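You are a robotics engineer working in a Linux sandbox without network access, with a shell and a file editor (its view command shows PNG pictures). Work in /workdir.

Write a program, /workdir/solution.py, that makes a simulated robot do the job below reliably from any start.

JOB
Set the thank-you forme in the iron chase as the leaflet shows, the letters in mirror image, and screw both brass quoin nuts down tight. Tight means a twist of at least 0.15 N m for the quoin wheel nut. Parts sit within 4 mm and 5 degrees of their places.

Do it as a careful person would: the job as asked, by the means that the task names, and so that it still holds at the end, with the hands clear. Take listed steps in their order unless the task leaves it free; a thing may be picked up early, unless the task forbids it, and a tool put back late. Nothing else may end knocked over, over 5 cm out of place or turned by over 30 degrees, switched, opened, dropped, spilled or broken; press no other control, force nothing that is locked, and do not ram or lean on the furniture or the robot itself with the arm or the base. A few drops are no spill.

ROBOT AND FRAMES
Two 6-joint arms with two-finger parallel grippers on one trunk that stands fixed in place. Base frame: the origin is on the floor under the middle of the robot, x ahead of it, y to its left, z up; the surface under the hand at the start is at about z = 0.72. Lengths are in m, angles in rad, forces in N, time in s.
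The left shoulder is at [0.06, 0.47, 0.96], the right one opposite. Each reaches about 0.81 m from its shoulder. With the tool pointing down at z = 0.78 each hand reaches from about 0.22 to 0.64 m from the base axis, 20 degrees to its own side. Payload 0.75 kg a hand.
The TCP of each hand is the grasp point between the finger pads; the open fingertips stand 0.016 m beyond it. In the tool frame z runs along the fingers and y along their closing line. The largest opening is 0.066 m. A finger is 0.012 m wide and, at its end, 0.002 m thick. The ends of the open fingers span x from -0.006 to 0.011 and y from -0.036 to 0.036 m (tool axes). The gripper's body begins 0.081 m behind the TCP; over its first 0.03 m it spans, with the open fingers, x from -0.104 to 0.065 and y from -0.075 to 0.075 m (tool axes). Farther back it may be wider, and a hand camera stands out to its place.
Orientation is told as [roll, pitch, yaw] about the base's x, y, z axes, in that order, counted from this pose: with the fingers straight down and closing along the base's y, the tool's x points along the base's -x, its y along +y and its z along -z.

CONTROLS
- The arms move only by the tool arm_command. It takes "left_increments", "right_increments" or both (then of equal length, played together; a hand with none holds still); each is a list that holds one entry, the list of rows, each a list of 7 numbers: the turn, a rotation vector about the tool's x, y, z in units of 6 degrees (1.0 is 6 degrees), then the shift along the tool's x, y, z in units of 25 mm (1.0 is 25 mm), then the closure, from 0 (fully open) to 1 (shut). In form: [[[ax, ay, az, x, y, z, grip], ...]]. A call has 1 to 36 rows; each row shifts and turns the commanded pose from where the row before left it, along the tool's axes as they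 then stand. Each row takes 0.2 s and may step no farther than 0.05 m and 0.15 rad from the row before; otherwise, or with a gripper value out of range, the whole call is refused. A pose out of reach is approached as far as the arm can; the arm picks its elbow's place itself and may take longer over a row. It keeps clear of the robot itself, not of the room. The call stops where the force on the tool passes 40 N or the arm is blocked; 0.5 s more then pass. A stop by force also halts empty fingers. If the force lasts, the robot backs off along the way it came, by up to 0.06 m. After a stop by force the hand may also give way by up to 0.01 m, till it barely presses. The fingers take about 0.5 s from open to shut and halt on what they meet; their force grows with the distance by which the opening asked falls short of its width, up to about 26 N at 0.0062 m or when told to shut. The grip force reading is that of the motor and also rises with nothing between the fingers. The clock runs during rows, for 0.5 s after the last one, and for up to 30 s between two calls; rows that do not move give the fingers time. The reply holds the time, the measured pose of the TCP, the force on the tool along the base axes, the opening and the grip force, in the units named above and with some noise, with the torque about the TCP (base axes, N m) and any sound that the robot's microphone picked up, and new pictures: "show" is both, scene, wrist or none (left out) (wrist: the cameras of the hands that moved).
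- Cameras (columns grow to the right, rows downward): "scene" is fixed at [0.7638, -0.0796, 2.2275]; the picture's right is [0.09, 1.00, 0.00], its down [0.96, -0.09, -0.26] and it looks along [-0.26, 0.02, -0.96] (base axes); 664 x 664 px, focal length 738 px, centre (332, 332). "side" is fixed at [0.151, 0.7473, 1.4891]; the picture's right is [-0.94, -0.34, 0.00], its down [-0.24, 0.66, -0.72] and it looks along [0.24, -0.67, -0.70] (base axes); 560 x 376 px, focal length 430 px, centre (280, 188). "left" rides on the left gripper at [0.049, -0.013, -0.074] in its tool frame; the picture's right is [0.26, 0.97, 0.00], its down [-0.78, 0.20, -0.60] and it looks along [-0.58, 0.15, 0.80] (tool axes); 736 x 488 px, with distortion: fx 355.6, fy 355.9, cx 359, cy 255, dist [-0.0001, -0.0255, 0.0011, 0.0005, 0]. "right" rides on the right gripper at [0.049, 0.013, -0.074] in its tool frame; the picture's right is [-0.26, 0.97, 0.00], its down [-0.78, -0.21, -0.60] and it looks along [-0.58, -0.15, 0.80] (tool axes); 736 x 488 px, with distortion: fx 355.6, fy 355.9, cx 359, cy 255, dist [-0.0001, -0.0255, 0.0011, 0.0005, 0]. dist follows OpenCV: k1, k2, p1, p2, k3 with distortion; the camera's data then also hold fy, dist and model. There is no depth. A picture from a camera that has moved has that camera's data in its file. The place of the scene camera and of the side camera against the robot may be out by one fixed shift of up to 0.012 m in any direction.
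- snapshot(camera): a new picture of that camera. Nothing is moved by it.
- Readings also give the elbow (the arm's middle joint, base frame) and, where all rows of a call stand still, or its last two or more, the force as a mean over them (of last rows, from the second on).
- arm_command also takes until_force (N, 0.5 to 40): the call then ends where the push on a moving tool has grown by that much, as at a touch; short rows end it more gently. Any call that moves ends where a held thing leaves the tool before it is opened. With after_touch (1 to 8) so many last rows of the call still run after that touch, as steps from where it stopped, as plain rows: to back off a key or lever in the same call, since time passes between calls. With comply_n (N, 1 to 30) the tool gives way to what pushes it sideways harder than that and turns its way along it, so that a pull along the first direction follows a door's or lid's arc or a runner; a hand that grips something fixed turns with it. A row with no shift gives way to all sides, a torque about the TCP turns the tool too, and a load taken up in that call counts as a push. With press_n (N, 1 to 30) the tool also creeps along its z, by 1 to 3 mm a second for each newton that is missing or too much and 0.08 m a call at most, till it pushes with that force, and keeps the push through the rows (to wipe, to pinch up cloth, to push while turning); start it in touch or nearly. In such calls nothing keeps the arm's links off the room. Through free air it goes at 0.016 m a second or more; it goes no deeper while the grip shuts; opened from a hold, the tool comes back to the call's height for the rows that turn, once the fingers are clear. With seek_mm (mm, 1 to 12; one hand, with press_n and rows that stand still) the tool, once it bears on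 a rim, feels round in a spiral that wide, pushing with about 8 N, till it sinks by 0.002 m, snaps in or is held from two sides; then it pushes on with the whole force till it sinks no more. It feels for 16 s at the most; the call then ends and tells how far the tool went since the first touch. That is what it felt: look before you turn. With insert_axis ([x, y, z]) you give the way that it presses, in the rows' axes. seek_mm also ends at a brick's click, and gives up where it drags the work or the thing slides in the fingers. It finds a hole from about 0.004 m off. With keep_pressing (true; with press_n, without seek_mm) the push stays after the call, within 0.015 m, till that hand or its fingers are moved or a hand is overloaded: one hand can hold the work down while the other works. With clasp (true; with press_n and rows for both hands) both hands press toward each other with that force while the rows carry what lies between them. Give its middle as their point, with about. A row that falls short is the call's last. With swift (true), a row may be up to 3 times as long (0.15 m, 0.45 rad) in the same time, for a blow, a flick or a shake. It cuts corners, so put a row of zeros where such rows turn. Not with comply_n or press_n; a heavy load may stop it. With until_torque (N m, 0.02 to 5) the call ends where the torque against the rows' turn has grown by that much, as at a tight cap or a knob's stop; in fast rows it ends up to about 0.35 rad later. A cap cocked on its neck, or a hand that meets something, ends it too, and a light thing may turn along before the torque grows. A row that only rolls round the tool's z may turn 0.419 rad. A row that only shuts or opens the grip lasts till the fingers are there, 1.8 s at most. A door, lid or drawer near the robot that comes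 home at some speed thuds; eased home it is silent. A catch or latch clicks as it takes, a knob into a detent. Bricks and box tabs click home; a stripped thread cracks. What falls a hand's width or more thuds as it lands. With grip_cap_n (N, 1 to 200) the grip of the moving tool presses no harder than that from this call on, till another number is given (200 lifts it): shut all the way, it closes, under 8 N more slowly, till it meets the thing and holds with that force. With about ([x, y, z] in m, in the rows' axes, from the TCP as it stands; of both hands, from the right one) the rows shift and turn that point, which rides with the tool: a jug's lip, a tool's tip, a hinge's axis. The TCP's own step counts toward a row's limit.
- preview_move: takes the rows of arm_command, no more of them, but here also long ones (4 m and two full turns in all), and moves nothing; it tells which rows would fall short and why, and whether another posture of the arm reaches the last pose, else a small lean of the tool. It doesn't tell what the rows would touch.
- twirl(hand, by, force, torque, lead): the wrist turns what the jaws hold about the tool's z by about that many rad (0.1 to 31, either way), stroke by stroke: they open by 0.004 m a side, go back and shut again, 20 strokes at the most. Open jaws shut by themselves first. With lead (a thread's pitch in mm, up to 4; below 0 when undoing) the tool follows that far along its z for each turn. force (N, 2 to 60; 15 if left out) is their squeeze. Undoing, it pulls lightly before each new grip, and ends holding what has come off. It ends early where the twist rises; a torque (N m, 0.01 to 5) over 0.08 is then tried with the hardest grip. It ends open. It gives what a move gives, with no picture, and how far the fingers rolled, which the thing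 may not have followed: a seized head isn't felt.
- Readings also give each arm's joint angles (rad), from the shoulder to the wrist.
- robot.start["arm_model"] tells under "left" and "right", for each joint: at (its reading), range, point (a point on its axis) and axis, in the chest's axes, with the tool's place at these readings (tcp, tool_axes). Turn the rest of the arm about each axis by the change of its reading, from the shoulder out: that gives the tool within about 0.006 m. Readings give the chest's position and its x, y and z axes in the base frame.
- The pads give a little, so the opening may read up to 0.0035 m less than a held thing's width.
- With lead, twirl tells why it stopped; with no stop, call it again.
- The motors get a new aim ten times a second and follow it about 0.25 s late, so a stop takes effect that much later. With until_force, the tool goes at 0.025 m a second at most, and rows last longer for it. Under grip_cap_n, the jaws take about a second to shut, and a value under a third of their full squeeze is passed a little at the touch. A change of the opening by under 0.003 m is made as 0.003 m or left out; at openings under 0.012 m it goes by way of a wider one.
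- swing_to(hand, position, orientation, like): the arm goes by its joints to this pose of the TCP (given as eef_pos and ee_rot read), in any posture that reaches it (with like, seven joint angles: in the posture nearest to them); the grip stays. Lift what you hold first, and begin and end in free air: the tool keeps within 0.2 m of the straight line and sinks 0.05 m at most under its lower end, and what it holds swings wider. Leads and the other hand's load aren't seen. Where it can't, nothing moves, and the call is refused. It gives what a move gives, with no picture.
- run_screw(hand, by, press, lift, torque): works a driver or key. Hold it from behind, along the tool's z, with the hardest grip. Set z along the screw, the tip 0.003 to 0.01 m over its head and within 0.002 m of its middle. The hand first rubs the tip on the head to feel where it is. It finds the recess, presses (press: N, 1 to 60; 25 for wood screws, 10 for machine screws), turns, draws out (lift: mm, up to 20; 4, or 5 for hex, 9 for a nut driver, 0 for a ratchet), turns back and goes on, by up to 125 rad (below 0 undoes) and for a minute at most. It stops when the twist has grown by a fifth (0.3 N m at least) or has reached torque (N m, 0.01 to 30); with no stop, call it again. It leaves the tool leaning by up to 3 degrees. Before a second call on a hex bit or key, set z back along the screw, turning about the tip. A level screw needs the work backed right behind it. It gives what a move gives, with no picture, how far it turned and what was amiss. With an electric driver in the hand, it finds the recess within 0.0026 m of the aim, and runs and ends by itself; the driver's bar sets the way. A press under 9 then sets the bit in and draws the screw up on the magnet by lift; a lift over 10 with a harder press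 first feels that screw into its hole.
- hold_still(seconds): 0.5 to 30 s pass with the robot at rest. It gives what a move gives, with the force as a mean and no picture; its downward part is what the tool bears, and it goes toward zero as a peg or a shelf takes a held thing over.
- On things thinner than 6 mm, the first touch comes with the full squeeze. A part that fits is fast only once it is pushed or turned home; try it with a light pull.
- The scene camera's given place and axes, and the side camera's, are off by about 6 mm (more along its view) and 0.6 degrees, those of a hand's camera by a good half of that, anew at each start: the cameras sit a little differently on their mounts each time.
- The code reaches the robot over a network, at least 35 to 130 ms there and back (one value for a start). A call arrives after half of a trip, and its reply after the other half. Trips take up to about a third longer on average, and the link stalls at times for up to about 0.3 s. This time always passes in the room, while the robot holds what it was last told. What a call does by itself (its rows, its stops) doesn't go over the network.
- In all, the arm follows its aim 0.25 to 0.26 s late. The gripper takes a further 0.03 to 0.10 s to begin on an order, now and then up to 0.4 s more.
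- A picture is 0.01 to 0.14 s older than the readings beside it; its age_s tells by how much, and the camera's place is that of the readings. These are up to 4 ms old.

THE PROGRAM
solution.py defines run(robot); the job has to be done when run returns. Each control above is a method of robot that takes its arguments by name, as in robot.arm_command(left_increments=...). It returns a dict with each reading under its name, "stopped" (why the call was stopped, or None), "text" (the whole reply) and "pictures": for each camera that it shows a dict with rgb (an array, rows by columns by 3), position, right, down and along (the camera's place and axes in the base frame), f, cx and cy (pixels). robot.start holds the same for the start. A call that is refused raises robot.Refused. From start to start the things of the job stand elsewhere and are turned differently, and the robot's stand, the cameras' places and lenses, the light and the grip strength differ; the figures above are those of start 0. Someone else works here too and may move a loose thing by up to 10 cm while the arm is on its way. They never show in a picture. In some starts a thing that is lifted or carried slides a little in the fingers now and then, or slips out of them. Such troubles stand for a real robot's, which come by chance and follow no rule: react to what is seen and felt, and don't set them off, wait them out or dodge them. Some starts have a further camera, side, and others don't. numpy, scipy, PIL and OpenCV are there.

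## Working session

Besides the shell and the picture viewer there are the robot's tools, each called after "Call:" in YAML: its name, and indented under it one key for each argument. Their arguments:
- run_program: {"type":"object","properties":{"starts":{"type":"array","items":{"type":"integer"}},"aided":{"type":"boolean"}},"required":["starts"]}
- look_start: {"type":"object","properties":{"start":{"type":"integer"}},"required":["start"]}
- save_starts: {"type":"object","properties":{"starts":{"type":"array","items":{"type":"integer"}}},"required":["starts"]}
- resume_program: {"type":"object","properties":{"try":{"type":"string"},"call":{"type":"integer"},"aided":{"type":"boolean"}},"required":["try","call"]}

Start 0 reads:
time_s: 0.0
left_eef_pos: [0.3479, 0.0536, 0.9857]
left_ee_rot: [0.012, 0.01, -0.005]
left_contact_force: [-0.2, 0.5, 0.1]
left_ft_torque: [0.0, -0.01, -0.02]
left_grip_width: 0.066
left_gripper_force: 0.0
left_joint angles: [0.965, 0.559, 0.0, 1.005, 0.002, 1.597, 0.958]
left_elbow: [0.179, 0.298, 1.183]
right_eef_pos: [0.3968, -0.2507, 1.0131]
right_ee_rot: [-0.007, 0.012, 0.001]
right_contact_force: [-0.2, 0.2, 0.2]
right_ft_torque: [-0.03, -0.02, 0.01]
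right_grip_width: 0.066
right_gripper_force: 0.0
right_joint angles: [0.578, 0.161, 0.0, 1.524, 0.0, 1.473, 0.574]
right_elbow: [0.149, -0.4119, 1.2471]
chest position: [0.0001, 0.0001, 0.96]
chest axes: [[1.0, -0.0004, 0.0], [0.0004, 1.0, 0.0], [0.0, 0.0, 1.0]]
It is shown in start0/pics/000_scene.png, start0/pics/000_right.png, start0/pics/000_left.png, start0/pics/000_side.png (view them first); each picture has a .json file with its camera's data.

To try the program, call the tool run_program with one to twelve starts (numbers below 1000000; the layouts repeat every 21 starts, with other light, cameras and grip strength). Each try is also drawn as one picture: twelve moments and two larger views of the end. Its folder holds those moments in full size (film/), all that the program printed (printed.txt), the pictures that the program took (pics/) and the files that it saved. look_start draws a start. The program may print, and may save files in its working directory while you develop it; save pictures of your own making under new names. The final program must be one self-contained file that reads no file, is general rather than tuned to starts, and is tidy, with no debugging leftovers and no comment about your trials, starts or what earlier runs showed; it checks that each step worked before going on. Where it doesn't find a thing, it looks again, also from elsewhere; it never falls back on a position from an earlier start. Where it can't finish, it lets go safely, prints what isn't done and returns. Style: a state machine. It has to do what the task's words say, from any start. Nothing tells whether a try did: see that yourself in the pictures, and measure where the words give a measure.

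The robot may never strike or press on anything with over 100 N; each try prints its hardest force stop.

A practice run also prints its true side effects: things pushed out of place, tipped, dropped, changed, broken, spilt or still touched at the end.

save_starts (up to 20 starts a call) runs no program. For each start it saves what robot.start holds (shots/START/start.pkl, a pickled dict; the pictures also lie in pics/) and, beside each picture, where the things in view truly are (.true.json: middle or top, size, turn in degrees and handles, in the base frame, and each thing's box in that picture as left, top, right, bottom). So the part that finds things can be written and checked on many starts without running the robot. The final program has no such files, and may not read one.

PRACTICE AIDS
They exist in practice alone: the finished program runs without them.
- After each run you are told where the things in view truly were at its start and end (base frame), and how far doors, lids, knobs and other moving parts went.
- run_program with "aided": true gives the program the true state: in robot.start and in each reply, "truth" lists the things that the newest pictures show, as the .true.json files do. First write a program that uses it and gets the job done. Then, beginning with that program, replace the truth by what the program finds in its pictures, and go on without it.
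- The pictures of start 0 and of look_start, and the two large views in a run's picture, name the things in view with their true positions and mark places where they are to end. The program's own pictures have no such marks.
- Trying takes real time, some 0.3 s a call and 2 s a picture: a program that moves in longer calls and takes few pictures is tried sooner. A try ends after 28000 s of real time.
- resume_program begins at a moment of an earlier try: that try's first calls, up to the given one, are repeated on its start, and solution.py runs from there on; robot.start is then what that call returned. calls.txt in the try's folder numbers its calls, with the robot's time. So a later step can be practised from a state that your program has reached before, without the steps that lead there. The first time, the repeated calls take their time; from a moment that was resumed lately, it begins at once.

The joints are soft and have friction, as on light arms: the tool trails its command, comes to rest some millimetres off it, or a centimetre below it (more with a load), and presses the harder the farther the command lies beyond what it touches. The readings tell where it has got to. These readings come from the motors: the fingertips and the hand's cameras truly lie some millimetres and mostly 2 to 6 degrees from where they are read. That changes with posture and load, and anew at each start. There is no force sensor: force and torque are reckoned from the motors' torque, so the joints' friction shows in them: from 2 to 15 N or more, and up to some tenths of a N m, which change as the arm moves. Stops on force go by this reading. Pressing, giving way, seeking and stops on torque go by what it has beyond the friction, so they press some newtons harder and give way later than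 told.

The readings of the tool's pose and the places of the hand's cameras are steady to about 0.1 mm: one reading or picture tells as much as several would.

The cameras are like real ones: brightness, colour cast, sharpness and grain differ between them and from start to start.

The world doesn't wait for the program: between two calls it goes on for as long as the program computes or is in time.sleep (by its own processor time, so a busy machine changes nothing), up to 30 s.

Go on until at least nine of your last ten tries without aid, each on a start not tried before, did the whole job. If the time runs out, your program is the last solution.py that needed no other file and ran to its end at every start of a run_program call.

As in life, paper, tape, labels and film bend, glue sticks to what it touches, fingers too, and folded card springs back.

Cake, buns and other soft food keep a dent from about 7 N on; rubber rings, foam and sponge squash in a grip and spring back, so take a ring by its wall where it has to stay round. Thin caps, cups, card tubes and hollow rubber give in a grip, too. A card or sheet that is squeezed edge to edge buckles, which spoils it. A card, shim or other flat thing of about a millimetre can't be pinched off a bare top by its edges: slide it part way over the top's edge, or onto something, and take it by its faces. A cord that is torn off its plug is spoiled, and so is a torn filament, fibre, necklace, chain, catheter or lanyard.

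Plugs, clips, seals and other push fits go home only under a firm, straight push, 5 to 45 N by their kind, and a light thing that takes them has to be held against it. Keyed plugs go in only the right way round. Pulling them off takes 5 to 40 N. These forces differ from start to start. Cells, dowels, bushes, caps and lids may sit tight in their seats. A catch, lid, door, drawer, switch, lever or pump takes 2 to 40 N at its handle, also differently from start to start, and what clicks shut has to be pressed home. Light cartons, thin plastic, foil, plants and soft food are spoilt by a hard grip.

```bash
cd /workdir; ls -laR . | head -50; for f in start0/pics/*.json; do echo $f; cat $f; echo; done; nproc; free -g; python3 -V
```

```text
.:
total 16
drwxr-xr-x  4 agent agent 4096 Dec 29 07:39 .
drwxr-xr-x 22 root  root  4096 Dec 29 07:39 ..
drwxr-xr-x  2 agent agent 4096 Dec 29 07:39 pics
drwxr-xr-x  3 agent agent 4096 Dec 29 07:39 start0

./pics:
total 8
drwxr-xr-x 2 agent agent 4096 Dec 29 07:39 .
drwxr-xr-x 4 agent agent 4096 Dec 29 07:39 ..

./start0:
total 12
drwxr-xr-x 3 agent agent 4096 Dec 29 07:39 .
drwxr-xr-x 4 agent agent 4096 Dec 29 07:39 ..
drwxr-xr-x 2 agent agent 4096 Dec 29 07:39 pics

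./start0/pics:
total 1844
drwxr-xr-x 2 agent agent   4096 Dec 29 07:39 .
drwxr-xr-x 3 agent agent   4096 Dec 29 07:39 ..
-rw-r--r-- 1 agent agent    276 Jan  1  1970 000_left.json
-rw-r--r-- 1 agent agent 497327 Jan  1  1970 000_left.png
-rw-r--r-- 1 agent agent    279 Jan  1  1970 000_right.json
-rw-r--r-- 1 agent agent 499945 Jan  1  1970 000_right.png
-rw-r--r-- 1 agent agent    198 Jan  1  1970 000_scene.json
-rw-r--r-- 1 agent agent 559856 Jan  1  1970 000_scene.png
-rw-r--r-- 1 agent agent    196 Jan  1  1970 000_side.json
-rw-r--r-- 1 agent agent 295686 Jan  1  1970 000_side.png
start0/pics/000_left.json
{"position": [0.3003, 0.0397, 1.0597], "right": [-0.2512, 0.9678, 0.0146], "down": [0.7822, 0.1942, 0.592], "along": [0.5702, 0.1601, -0.8058], "f": 355.6, "cx": 359.0, "cy": 255.0, "fy": 355.9, "dist": [-0.0001, -0.0255, 0.0011, 0.0005, 0], "model": "radial", "age_s": 0.021}
start0/pics/000_right.json
{"position": [0.3484, -0.2367, 1.0877], "right": [0.2538, 0.9672, -0.0103], "down": [0.7822, -0.1991, 0.5904], "along": [0.569, -0.1579, -0.8071], "f": 355.6, "cx": 359.0, "cy": 255.0, "fy": 355.9, "dist": [-0.0001, -0.0255, 0.0011, 0.0005, 0], "model": "radial", "age_s": 0.031}
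start0/pics/000_scene.json
{"position": [0.7638, -0.0796, 2.2275], "right": [0.0935, 0.9956, 0.0], "down": [0.9606, -0.0903, -0.2628], "along": [-0.2616, 0.0246, -0.9649], "f": 737.5, "cx": 332.0, "cy": 332.0, "age_s": 0.042}
start0/pics/000_side.json
{"position": [0.151, 0.7473, 1.4891], "right": [-0.9403, -0.3403, 0.0], "down": [-0.2372, 0.6554, -0.717], "along": [0.244, -0.6742, -0.6971], "f": 430.5, "cx": 280.0, "cy": 188.0, "age_s": 0.043}
2
               total        used        free      shared  buff/cache   available
Mem:               3           0           3           0           0           3
Swap:              0           0           0
Python 3.13.15
```

View /workdir/start0/pics/000_scene.png

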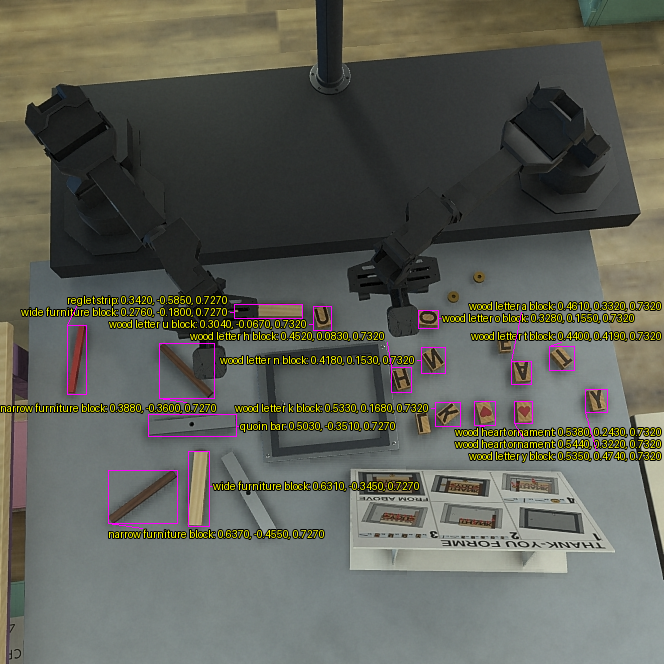

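View /workdir/start0/pics/000_right.png

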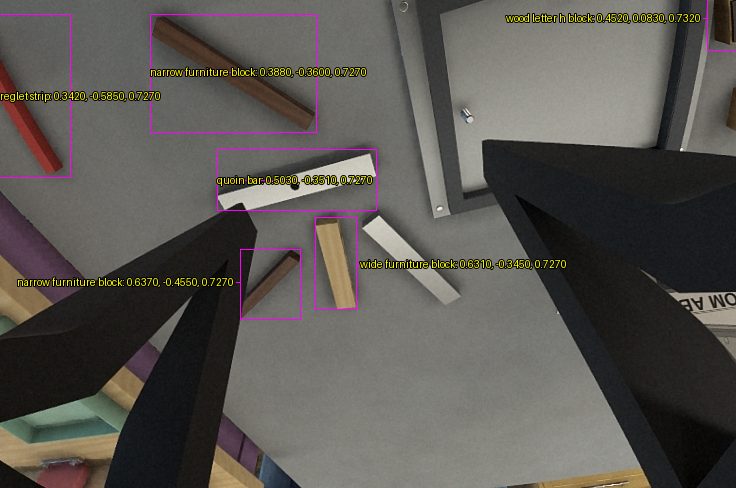

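View /workdir/start0/pics/000_left.png

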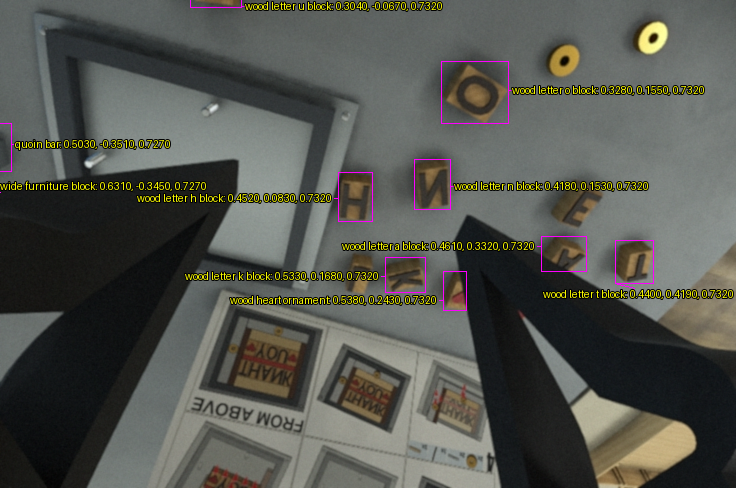

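View /workdir/start0/pics/000_side.png

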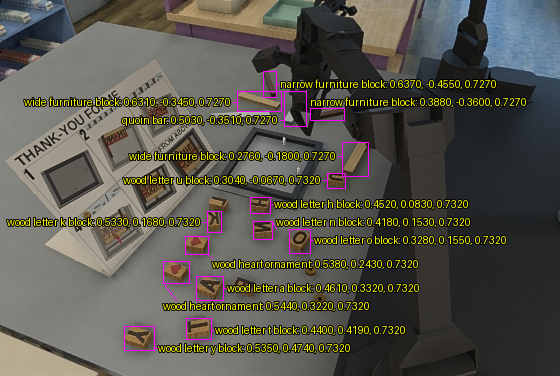

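Call:
save_starts:
  starts: [0,1,2,3,4,5,6,7,8,9,10,11,12,13,14,15,16,17,18,19]

```text
shots/0: start.pkl, pics/000_scene.true.json, pics/000_right.true.json, pics/000_left.true.json, pics/000_side.true.json
shots/1: start.pkl, pics/000_scene.true.json, pics/000_right.true.json, pics/000_left.true.json, pics/000_side.true.json
shots/2: start.pkl, pics/000_scene.true.json, pics/000_right.true.json, pics/000_left.true.json, pics/000_side.true.json
shots/3: start.pkl, pics/000_scene.true.json, pics/000_right.true.json, pics/000_left.true.json, pics/000_side.true.json
shots/4: start.pkl, pics/000_scene.true.json, pics/000_right.true.json, pics/000_left.true.json, pics/000_side.true.json
shots/5: start.pkl, pics/000_scene.true.json, pics/000_right.true.json, pics/000_left.true.json, pics/000_side.true.json
shots/6: start.pkl, pics/000_scene.true.json, pics/000_right.true.json, pics/000_left.true.json, pics/000_side.true.json
shots/7: start.pkl, pics/000_scene.true.json, pics/000_right.true.json, pics/000_left.true.json, pics/000_side.true.json
shots/8: start.pkl, pics/000_scene.true.json, pics/000_right.true.json, pics/000_left.true.json, pics/000_side.true.json
shots/9: start.pkl, pics/000_scene.true.json, pics/000_right.true.json, pics/000_left.true.json, pics/000_side.true.json
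shots/10: start.pkl, pics/000_scene.true.json, pics/000_right.true.json, pics/000_left.true.json, pics/000_side.true.json
shots/11: start.pkl, pics/000_scene.true.json, pics/000_right.true.json, pics/000_left.true.json, pics/000_side.true.json
shots/12: start.pkl, pics/000_scene.true.json, pics/000_right.true.json, pics/000_left.true.json, pics/000_side.true.json
shots/13: start.pkl, pics/000_scene.true.json, pics/000_right.true.json, pics/000_left.true.json, pics/000_side.true.json
shots/14: start.pkl, pics/000_scene.true.json, pics/000_right.true.json, pics/000_left.true.json, pics/000_side.true.json
shots/15: start.pkl, pics/000_scene.true.json, pics/000_right.true.json, pics/000_left.true.json, pics/000_side.true.json
shots/16: start.pkl, pics/000_scene.true.json, pics/000_right.true.json, pics/000_left.true.json, pics/000_side.true.json
shots/17: start.pkl, pics/000_scene.true.json, pics/000_right.true.json, pics/000_left.true.json, pics/000_side.true.json
shots/18: start.pkl, pics/000_scene.true.json, pics/000_right.true.json, pics/000_left.true.json, pics/000_side.true.json
shots/19: start.pkl, pics/000_scene.true.json, pics/000_right.true.json, pics/000_left.true.json, pics/000_side.true.json
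```

```bash
cd /workdir; ls -R shots | head -40; ls pics | head
```

```text
shots:
0
1
10
11
12
13
14
15
16
17
18
19
2
3
4
5
6
7
8
9

shots/0:
pics
start.pkl

shots/0/pics:
000_left.json
000_left.png
000_left.true.json
000_right.json
000_right.png
000_right.true.json
000_scene.json
000_scene.png
000_scene.true.json
000_side.json
000_side.png
000_side.true.json
```

```bash
cd /workdir; cat shots/0/pics/000_scene.true.json; echo; python3 -c "
import pickle
s=pickle.load(open('shots/0/start.pkl','rb'))
for k,v in s.items():
    if k=='pictures':
        for c,p in v.items(): print(c,{a:(b if a!='rgb' else b.shape) for a,b in p.items()})
    else: print(k,v)
"; pip list 2>/dev/null
```

```text
{"time_s": 0.0, "things": [{"name": "wood letter o block", "centre": [0.328, 0.155, 0.732], "size": [0.031, 0.042, 0.023], "yaw": 169.0, "tilt": 0, "foot_top_z": [0.72, 0.743], "box": [418, 310, 438, 328]}, {"name": "wood letter t block", "centre": [0.44, 0.419, 0.732], "size": [0.025, 0.042, 0.023], "yaw": -59.0, "tilt": 0, "foot_top_z": [0.72, 0.743], "box": [549, 346, 574, 370]}, {"name": "wood heart ornament", "centre": [0.538, 0.243, 0.732], "size": [0.028, 0.042, 0.023], "yaw": -84.0, "tilt": 0, "foot_top_z": [0.72, 0.743], "box": [474, 401, 495, 425]}, {"name": "wood letter n block", "centre": [0.418, 0.153, 0.732], "size": [0.03, 0.042, 0.023], "yaw": -64.0, "tilt": 0, "foot_top_z": [0.72, 0.743], "box": [421, 347, 445, 373]}, {"name": "wood letter u block", "centre": [0.304, -0.067, 0.732], "size": [0.029, 0.042, 0.023], "yaw": 99.0, "tilt": 0, "foot_top_z": [0.72, 0.743], "box": [313, 306, 331, 330]}, {"name": "wood letter k block", "centre": [0.533, 0.168, 0.732], "size": [0.027, 0.042, 0.023], "yaw": -148.0, "tilt": 0, "foot_top_z": [0.72, 0.743], "box": [435, 402, 460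, 426]}, {"name": "wood letter a block", "centre": [0.461, 0.332, 0.732], "size": [0.032, 0.042, 0.023], "yaw": -92.0, "tilt": 0, "foot_top_z": [0.72, 0.743], "box": [511, 361, 531, 384]}, {"name": "wood heart ornament", "centre": [0.544, 0.322, 0.732], "size": [0.028, 0.042, 0.023], "yaw": 86.0, "tilt": 0, "foot_top_z": [0.72, 0.743], "box": [514, 401, 532, 423]}, {"name": "wood letter h block", "centre": [0.452, 0.083, 0.732], "size": [0.03, 0.042, 0.023], "yaw": -80.0, "tilt": 0, "foot_top_z": [0.72, 0.743], "box": [391, 367, 411, 392]}, {"name": "wood letter y block", "centre": [0.535, 0.474, 0.732], "size": [0.028, 0.042, 0.023], "yaw": 93.0, "tilt": 0, "foot_top_z": [0.72, 0.743], "box": [585, 389, 607, 412]}, {"name": "wide furniture block", "centre": [0.276, -0.18, 0.727], "size": [0.144, 0.027, 0.014], "yaw": 84.0, "tilt": 0, "foot_top_z": [0.72, 0.734], "box": [234, 304, 302, 318]}, {"name": "wide furniture block", "centre": [0.631, -0.345, 0.727], "size": [0.144, 0.027, 0.014], "yaw": -8.0, "tilt": 0, "foot_top_z": [0.72, 0.734], "box": [188, 451, 209, 526]}, {"name": "narrow furniture block", "centre": [0.388, -0.36, 0.727], "size": [0.016, 0.15, 0.014], "yaw": 130.0, "tilt": 0, "foot_top_z": [0.72, 0.734], "box": [159, 343, 214, 398]}, {"name": "narrow furniture block", "centre": [0.637, -0.455, 0.727], "size": [0.016, 0.15, 0.014], "yaw": 32.0, "tilt": 0, "foot_top_z": [0.72, 0.734], "box": [108, 470, 177, 523]}, {"name": "reglet strip", "centre": [0.342, -0.585, 0.727], "size": [0.144, 0.012, 0.014], "yaw": 170.0, "tilt": 0, "foot_top_z": [0.72, 0.734], "box": [67, 325, 86, 394]}, {"name": "quoin bar", "centre": [0.503, -0.351, 0.727], "size": [0.176, 0.026, 0.014], "yaw": -90.0, "tilt": 0, "foot_top_z": [0.72, 0.734], "box": [148, 414, 236, 436]}]}
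stopped None
text time_s: 0.0
left_eef_pos: [0.3479, 0.0536, 0.9857]
left_ee_rot: [0.012, 0.01, -0.005]
left_contact_force: [-0.2, 0.5, 0.1]
left_ft_torque: [0.0, -0.01, -0.02]
left_grip_width: 0.066
left_gripper_force: 0.0
left_joint angles: [0.965, 0.559, 0.0, 1.005, 0.002, 1.597, 0.958]
left_elbow: [0.179, 0.298, 1.183]
right_eef_pos: [0.3968, -0.2507, 1.0131]
right_ee_rot: [-0.007, 0.012, 0.001]
right_contact_force: [-0.2, 0.2, 0.2]
right_ft_torque: [-0.03, -0.02, 0.01]
right_grip_width: 0.066
right_gripper_force: 0.0
right_joint angles: [0.578, 0.161, 0.0, 1.524, 0.0, 1.473, 0.574]
right_elbow: [0.149, -0.4119, 1.2471]
chest position: [0.0001, 0.0001, 0.96]
chest axes: [[1.0, -0.0004, 0.0], [0.0004, 1.0, 0.0], [0.0, 0.0, 1.0]]
time_s 0.0
left_eef_pos [0.3479, 0.0536, 0.9857]
left_ee_rot [0.012, 0.01, -0.005]
left_contact_force [-0.2, 0.5, 0.1]
left_ft_torque [0.0, -0.01, -0.02]
left_grip_width 0.066
left_gripper_force 0.0
left_joint angles [0.965, 0.559, 0.0, 1.005, 0.002, 1.597, 0.958]
left_elbow [0.179, 0.298, 1.183]
right_eef_pos [0.3968, -0.2507, 1.0131]
right_ee_rot [-0.007, 0.012, 0.001]
right_contact_force [-0.2, 0.2, 0.2]
right_ft_torque [-0.03, -0.02, 0.01]
right_grip_width 0.066
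right_gripper_force 0.0
right_joint angles [0.578, 0.161, 0.0, 1.524, 0.0, 1.473, 0.574]
right_elbow [0.149, -0.4119, 1.2471]
chest position [0.0001, 0.0001, 0.96]
chest axes [[1.0, -0.0004, 0.0], [0.0004, 1.0, 0.0], [0.0, 0.0, 1.0]]
scene {'position': array([ 0.7638, -0.0796,  2.2275]), 'right': array([0.0935, 0.9956, 0.    ]), 'down': array([ 0.9606, -0.0903, -0.2628]), 'along': array([-0.2616,  0.0246, -0.9649]), 'f': 737.5, 'cx': 332.0, 'cy': 332.0, 'age_s': 0.042, 'rgb': (664, 664, 3)}
right {'position': array([ 0.3484, -0.2367,  1.0877]), 'right': array([ 0.2538,  0.9672, -0.0103]), 'down': array([ 0.7822, -0.1991,  0.5904]), 'along': array([ 0.569 , -0.1579, -0.8071]), 'f': 355.6, 'cx': 359.0, 'cy': 255.0, 'fy': 355.9, 'dist': array([-0.0001, -0.0255,  0.0011,  0.0005,  0.    ]), 'model': 'radial', 'age_s': 0.031, 'rgb': (488, 736, 3)}
left {'position': array([0.3003, 0.0397, 1.0597]), 'right': array([-0.2512,  0.9678,  0.0146]), 'down': array([0.7822, 0.1942, 0.592 ]), 'along': array([ 0.5702,  0.1601, -0.8058]), 'f': 355.6, 'cx': 359.0, 'cy': 255.0, 'fy': 355.9, 'dist': array([-0.0001, -0.0255,  0.0011,  0.0005,  0.    ]), 'model': 'radial', 'age_s': 0.021, 'rgb': (488, 736, 3)}
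side {'position': array([0.151 , 0.7473, 1.4891]), 'right': array([-0.9403, -0.3403,  0.    ]), 'down': array([-0.2372,  0.6554, -0.717 ]), 'along': array([ 0.244 , -0.6742, -0.6971]), 'f': 430.5, 'cx': 280.0, 'cy': 188.0, 'age_s': 0.043, 'rgb': (376, 560, 3)}
arm_model {'left': {'at': [0.96517, 0.55798, 0.0, 1.00479, 0.00209, 1.5961, 0.95906], 'range': [[-3.05433, 3.05433], [-1.81514, 1.22173], [0.0, 0.0], [0.03491, 3.10669], [-3.05433, 3.05433], [-1.8326, 2.19911], [-3.05433, 3.05433]], 'point': [[0.06, 0.47, -0.048], [0.06, 0.47, 0.0], [0.06, 0.47, 0.0], [0.1792, 0.2979, 0.223], [0.293, 0.1335, 0.2246], [0.35, 0.0513, 0.2254], [0.3488, 0.0526, 0.1207]], 'axis': [[0.0, 0.0, -1.0], [0.8221, 0.5693, 0.0], [0.0, 0.0, 0.0], [0.8221, 0.5693, 0.0], [-0.5693, 0.8221, -0.0082], [0.8221, 0.5693, -0.0021], [0.0115, -0.0129, 0.9999]], 'slides': [False, False, False, False, False, False, False], 'tcp': [0.3477, 0.0538, 0.0257], 'tool_axes': [[-0.9999, 0.0053, 0.0108], [0.0054, 0.9999, 0.0128], [-0.0107, 0.0129, -0.9999]]}, 'right': {'at': [0.57753, 0.16057, 0.0, 1.52315, 0.00052, 1.47253, 0.57474], 'range': [[-3.05433, 3.05433], [-1.81514, 1.22173], [0.0, 0.0], [0.03491, 3.10669], [-3.05433, 3.05433], [-1.8326, 2.19911], [-3.05433, 3.05433]], 'point': [[0.06, -0.47, -0.0481], [0.06, -0.47, 0.0], [0.06, -0.47, 0.0], [0.1494, -0.4117, 0.2866], [0.3159, -0.3032, 0.2641], [0.3992, -0.249, 0.2528], [0.3979, -0.2498, 0.1481]], 'axis': [[0.0, 0.0, 1.0], [-0.5459, 0.8378, 0.0], [0.0, 0.0, 0.0], [-0.5459, 0.8378, 0.0], [0.8325, 0.5425, -0.1127], [-0.5459, 0.8379, 0.0004], [-0.0125, -0.0076, -0.9999]], 'slides': [False, False, False, False, False, False, False], 'tcp': [0.3968, -0.2505, 0.0531], 'tool_axes': [[-0.9999, -0.0018, 0.0117], [-0.0019, 1.0, -0.0076], [-0.0117, -0.0076, -0.9999]]}}
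```

View /workdir/shots/0/pics/000_scene.png

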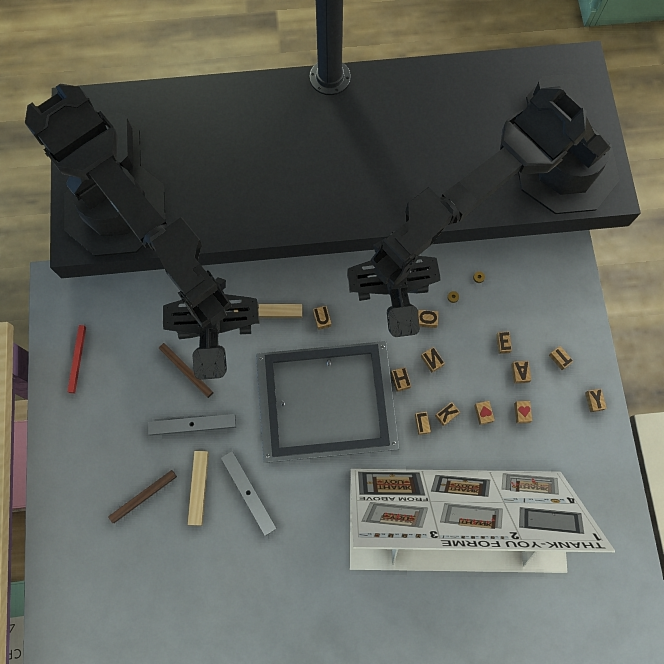

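```bash
cd /workdir; mkdir -p tmp; python3 -c "
import cv2, numpy as np
for g in range(2):
    ims=[]
    for i in range(g*9,g*9+9):
        im=cv2.imread(f'shots/{i}/pics/000_scene.png'); im=im[150:664].copy()
        cv2.putText(im,str(i),(10,30),0,1,(0,255,255),2)
        ims.append(im)
    m=np.vstack([np.hstack(ims[r*3:r*3+3]) for r in range(3)])
    cv2.imwrite(f'tmp/m{g}.png',m)
"; python3 -c "import scipy, cv2, numpy, PIL; print(scipy.__version__, cv2.__version__, numpy.__version__, PIL.__version__)"; python3 -c "import matplotlib"; python3 -c "import mujoco"; python3 -c "import torch"; python3 -c "import sklearn"; which gcc g++
```

```text
1.16.1 4.12.0 2.3.5 12.3.0Traceback (most recent call last):
  File "<string>", line 1, in <module>
    import matplotlib
ModuleNotFoundError: No module named 'matplotlib'
Traceback (most recent call last):
  File "<string>", line 1, in <module>
    import torch
ModuleNotFoundError: No module named 'torch'
Traceback (most recent call last):
  File "<string>", line 1, in <module>
    import sklearn
ModuleNotFoundError: No module named 'sklearn'
which: no gcc in (/usr/local/sbin:/usr/local/bin:/usr/sbin:/usr/bin:/sbin:/bin)
which: no g++ in (/usr/local/sbin:/usr/local/bin:/usr/sbin:/usr/bin:/sbin:/bin)
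```

View /workdir/tmp/m0.png

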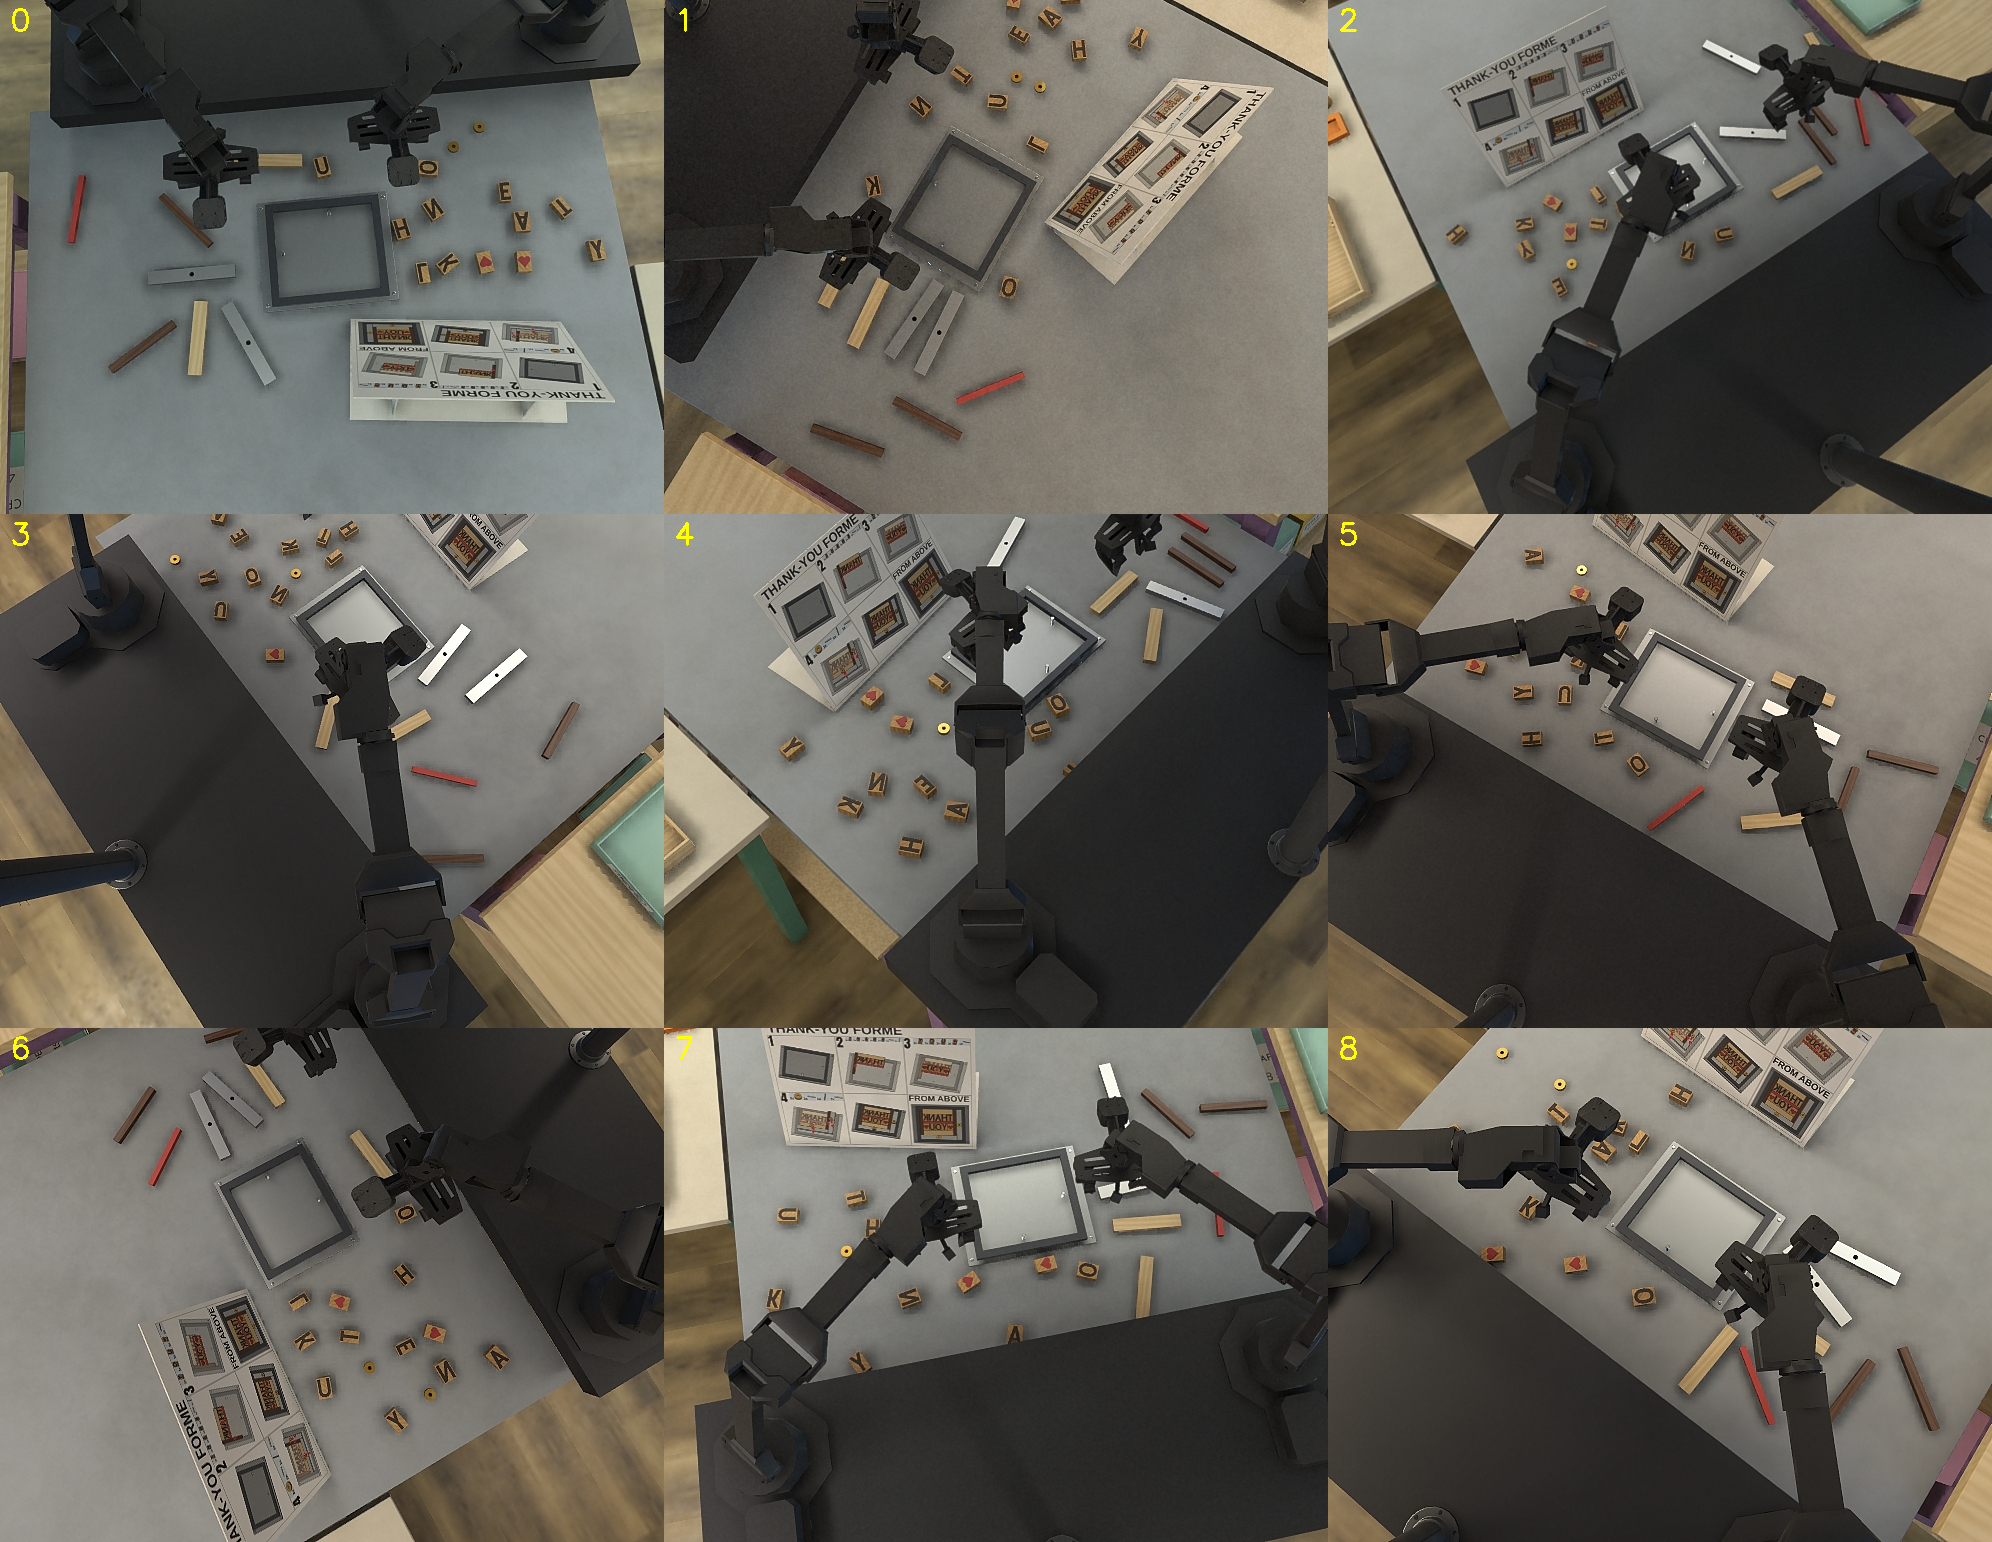

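```bash
cd /workdir; mkdir -p dev; cat > dev/common.py <<'E'
import pickle, json, numpy as np, cv2, glob, os
def load(i): return pickle.load(open(f'/workdir/shots/{i}/start.pkl','rb'))
def proj(p, P):
    P=np.asarray(P,float); d=P-np.asarray(p['position'])
    x=d@np.asarray(p['right']); y=d@np.asarray(p['down']); z=d@np.asarray(p['along'])
    z=np.where(z>1e-4,z,1e-4)
    x=x/z; y=y/z
    if 'dist' in p:
        k1,k2,p1,p2,k3=p['dist']; r2=np.minimum(x*x+y*y,2.2)
        s=1+k1*r2+k2*r2*r2+k3*r2**3
        x,y=x*s+2*p1*x*y+p2*(r2+2*x*x), y*s+p1*(r2+2*y*y)+2*p2*x*y
    return np.stack([p['f']*x+p['cx'], p.get('fy',p['f'])*y+p['cy']],-1)
def ortho(p,x0,x1,y0,y1,z,res):
    xs=np.arange(x1,x0,-res); ys=np.arange(y1,y0,-res)
    X,Y=np.meshgrid(xs,ys,indexing='ij')
    uv=proj(p,np.stack([X,Y,np.full_like(X,z)],-1)).astype(np.float32)
    return cv2.remap(p['rgb'],uv[...,0],uv[...,1],cv2.INTER_CUBIC)
def save(name,rgb): cv2.imwrite(name,np.ascontiguousarray(rgb[...,::-1]))
E
cd dev; python3 -c "
from common import *
for g in range(2):
    ims=[]
    for i in range(g*10,g*10+10):
        s=load(i); im=ortho(s['pictures']['scene'],0.1,0.9,-0.75,0.75,0.735,0.002)
        cv2.putText(im,str(i),(10,30),0,1,(255,255,0),2)
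        ims.append(im)
        print(i,s['pictures']['scene']['position'],s['pictures']['scene']['f'],s['pictures']['scene']['rgb'].shape,list(s['pictures']),s['chest position'],s['left_eef_pos'],s['right_eef_pos'],s['left_ee_rot'])
    m=np.vstack([np.hstack(ims[r*2:r*2+2]) for r in range(5)])
    save(f'../tmp/m{g}.png',m)
"
```

```text
0 [ 0.7638 -0.0796  2.2275] 737.5 (664, 664, 3) ['scene', 'right', 'left', 'side'] [0.0001, 0.0001, 0.96] [0.3479, 0.0536, 0.9857] [0.3968, -0.2507, 1.0131] [0.012, 0.01, -0.005]
1 [ 0.626  -0.2212  2.2434] 732.4 (664, 664, 3) ['scene', 'right', 'left', 'side'] [-0.0, 0.0001, 0.96] [0.2817, 0.062, 1.0514] [0.3915, -0.2457, 0.9909] [0.014, 0.009, -0.002]
2 [0.104  0.2095 1.8906] 483.4 (664, 664, 3) ['scene', 'right', 'left', 'side'] [-0.0002, -0.0001, 0.96] [0.3481, 0.0543, 0.9997] [0.3891, -0.2965, 0.9664] [0.014, 0.007, -0.005]
3 [ 0.1283 -0.1893  1.8419] 499.8 (664, 664, 3) ['scene', 'right', 'left', 'side'] [-0.0, 0.0001, 0.9598] [0.4818, 0.3565, 0.9604] [0.284, -0.0493, 1.0524] [0.005, 0.016, -0.003]
4 [-0.2864  0.8121  2.2926] 912.2 (664, 664, 3) ['scene', 'right', 'left', 'side'] [0.0002, 0.0001, 0.96] [0.4013, 0.1109, 0.963] [0.3155, -0.1583, 1.0654] [0.012, 0.012, -0.007]
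5 [ 0.1396 -0.1289  1.9264] 559.1 (664, 664, 3) ['scene', 'right', 'left', 'side'] [-0.0001, 0.0, 0.9599] [0.3897, 0.1479, 0.9605] [0.3664, -0.1991, 1.0225] [0.01, 0.012, -0.004]
6 [0.534  0.2033 1.8497] 508.5 (664, 664, 3) ['scene', 'right', 'left', 'side'] [-0.0001, 0.0001, 0.96] [0.3349, 0.1116, 1.0508] [0.3683, -0.1957, 1.0179] [0.014, 0.011, -0.004]
7 [-0.0261  0.0747  2.2288] 740.1 (664, 664, 3) ['scene', 'right', 'left', 'side'] [0.0002, 0.0, 0.9602] [0.3373, 0.1006, 1.0194] [0.3985, -0.2159, 0.9883] [0.012, 0.012, -0.005]
8 [ 0.1982 -0.1549  1.9238] 626.2 (664, 664, 3) ['scene', 'right', 'left', 'side'] [0.0, 0.0, 0.9599] [0.3304, 0.1244, 1.0224] [0.3682, -0.1963, 1.018] [0.012, 0.009, -0.005]
9 [-0.0644  0.1207  2.189 ] 684.3 (664, 664, 3) ['scene', 'right', 'left', 'side'] [-0.0, 0.0001, 0.9599] [0.3851, 0.159, 0.9764] [0.3367, -0.102, 1.0196] [0.012, 0.012, -0.004]
10 [-0.04    0.0987  2.1999] 767.8 (664, 664, 3) ['scene', 'right', 'left', 'side'] [-0.0001, -0.0001, 0.9601] [0.2857, 0.0393, 1.0494] [0.4378, -0.3218, 1.0459] [0.014, 0.009, -0.005]
11 [0.4898 0.1035 2.303 ] 794.4 (664, 664, 3) ['scene', 'right', 'left', 'side'] [0.0001, 0.0001, 0.9599] [0.3259, 0.1366, 1.022] [0.3336, -0.1131, 0.9973] [0.012, 0.009, -0.005]
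12 [0.4011 0.1336 2.2566] 752.0 (664, 664, 3) ['scene', 'right', 'left', 'side'] [-0.0001, 0.0003, 0.9598] [0.356, 0.2182, 0.966] [0.4044, -0.0985, 0.9585] [0.011, 0.01, -0.003]
13 [0.1367 0.377  1.8835] 594.6 (664, 664, 3) ['scene', 'right', 'left', 'side'] [0.0001, 0.0, 0.96] [0.3171, 0.1558, 1.05] [0.333, -0.114, 0.9806] [0.014, 0.01, -0.005]
14 [ 0.6356 -0.2706  1.908 ] 582.5 (664, 664, 3) ['scene', 'right', 'left', 'side'] [0.0001, 0.0, 0.9599] [0.3161, 0.1585, 1.0595] [0.3178, -0.1537, 1.0385] [0.009, 0.009, -0.004]
15 [ 0.0607 -0.3915  2.2373] 870.0 (664, 664, 3) ['scene', 'right', 'left', 'side'] [-0.0001, 0.0, 0.9601] [0.38, 0.1709, 0.986] [0.3708, -0.1906, 1.0195] [0.01, 0.014, -0.003]
16 [0.0541 0.0762 2.2485] 758.2 (664, 664, 3) ['scene', 'right', 'left', 'side'] [0.0002, 0.0001, 0.9599] [0.4162, 0.2547, 1.0045] [0.278, -0.0754, 0.9581] [0.005, 0.014, -0.005]
17 [0.6692 0.0133 2.2294] 698.3 (664, 664, 3) ['scene', 'right', 'left', 'side'] [0.0001, 0.0, 0.9599] [0.2786, 0.0763, 1.0499] [0.3746, -0.182, 0.986] [0.014, 0.007, -0.003]
18 [0.2183 0.3377 1.8945] 414.3 (664, 664, 3) ['scene', 'right', 'left', 'side'] [-0.0001, -0.0001, 0.9602] [0.3199, 0.15, 1.0218] [0.3416, -0.0846, 0.9765] [0.012, 0.009, -0.001]
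19 [0.0273 0.051  2.2642] 702.8 (664, 664, 3) ['scene', 'right', 'left', 'side'] [0.0, -0.0, 0.96] [0.4122, 0.2305, 0.9743] [0.2796, -0.068, 0.9376] [0.01, 0.012, -0.004]
```

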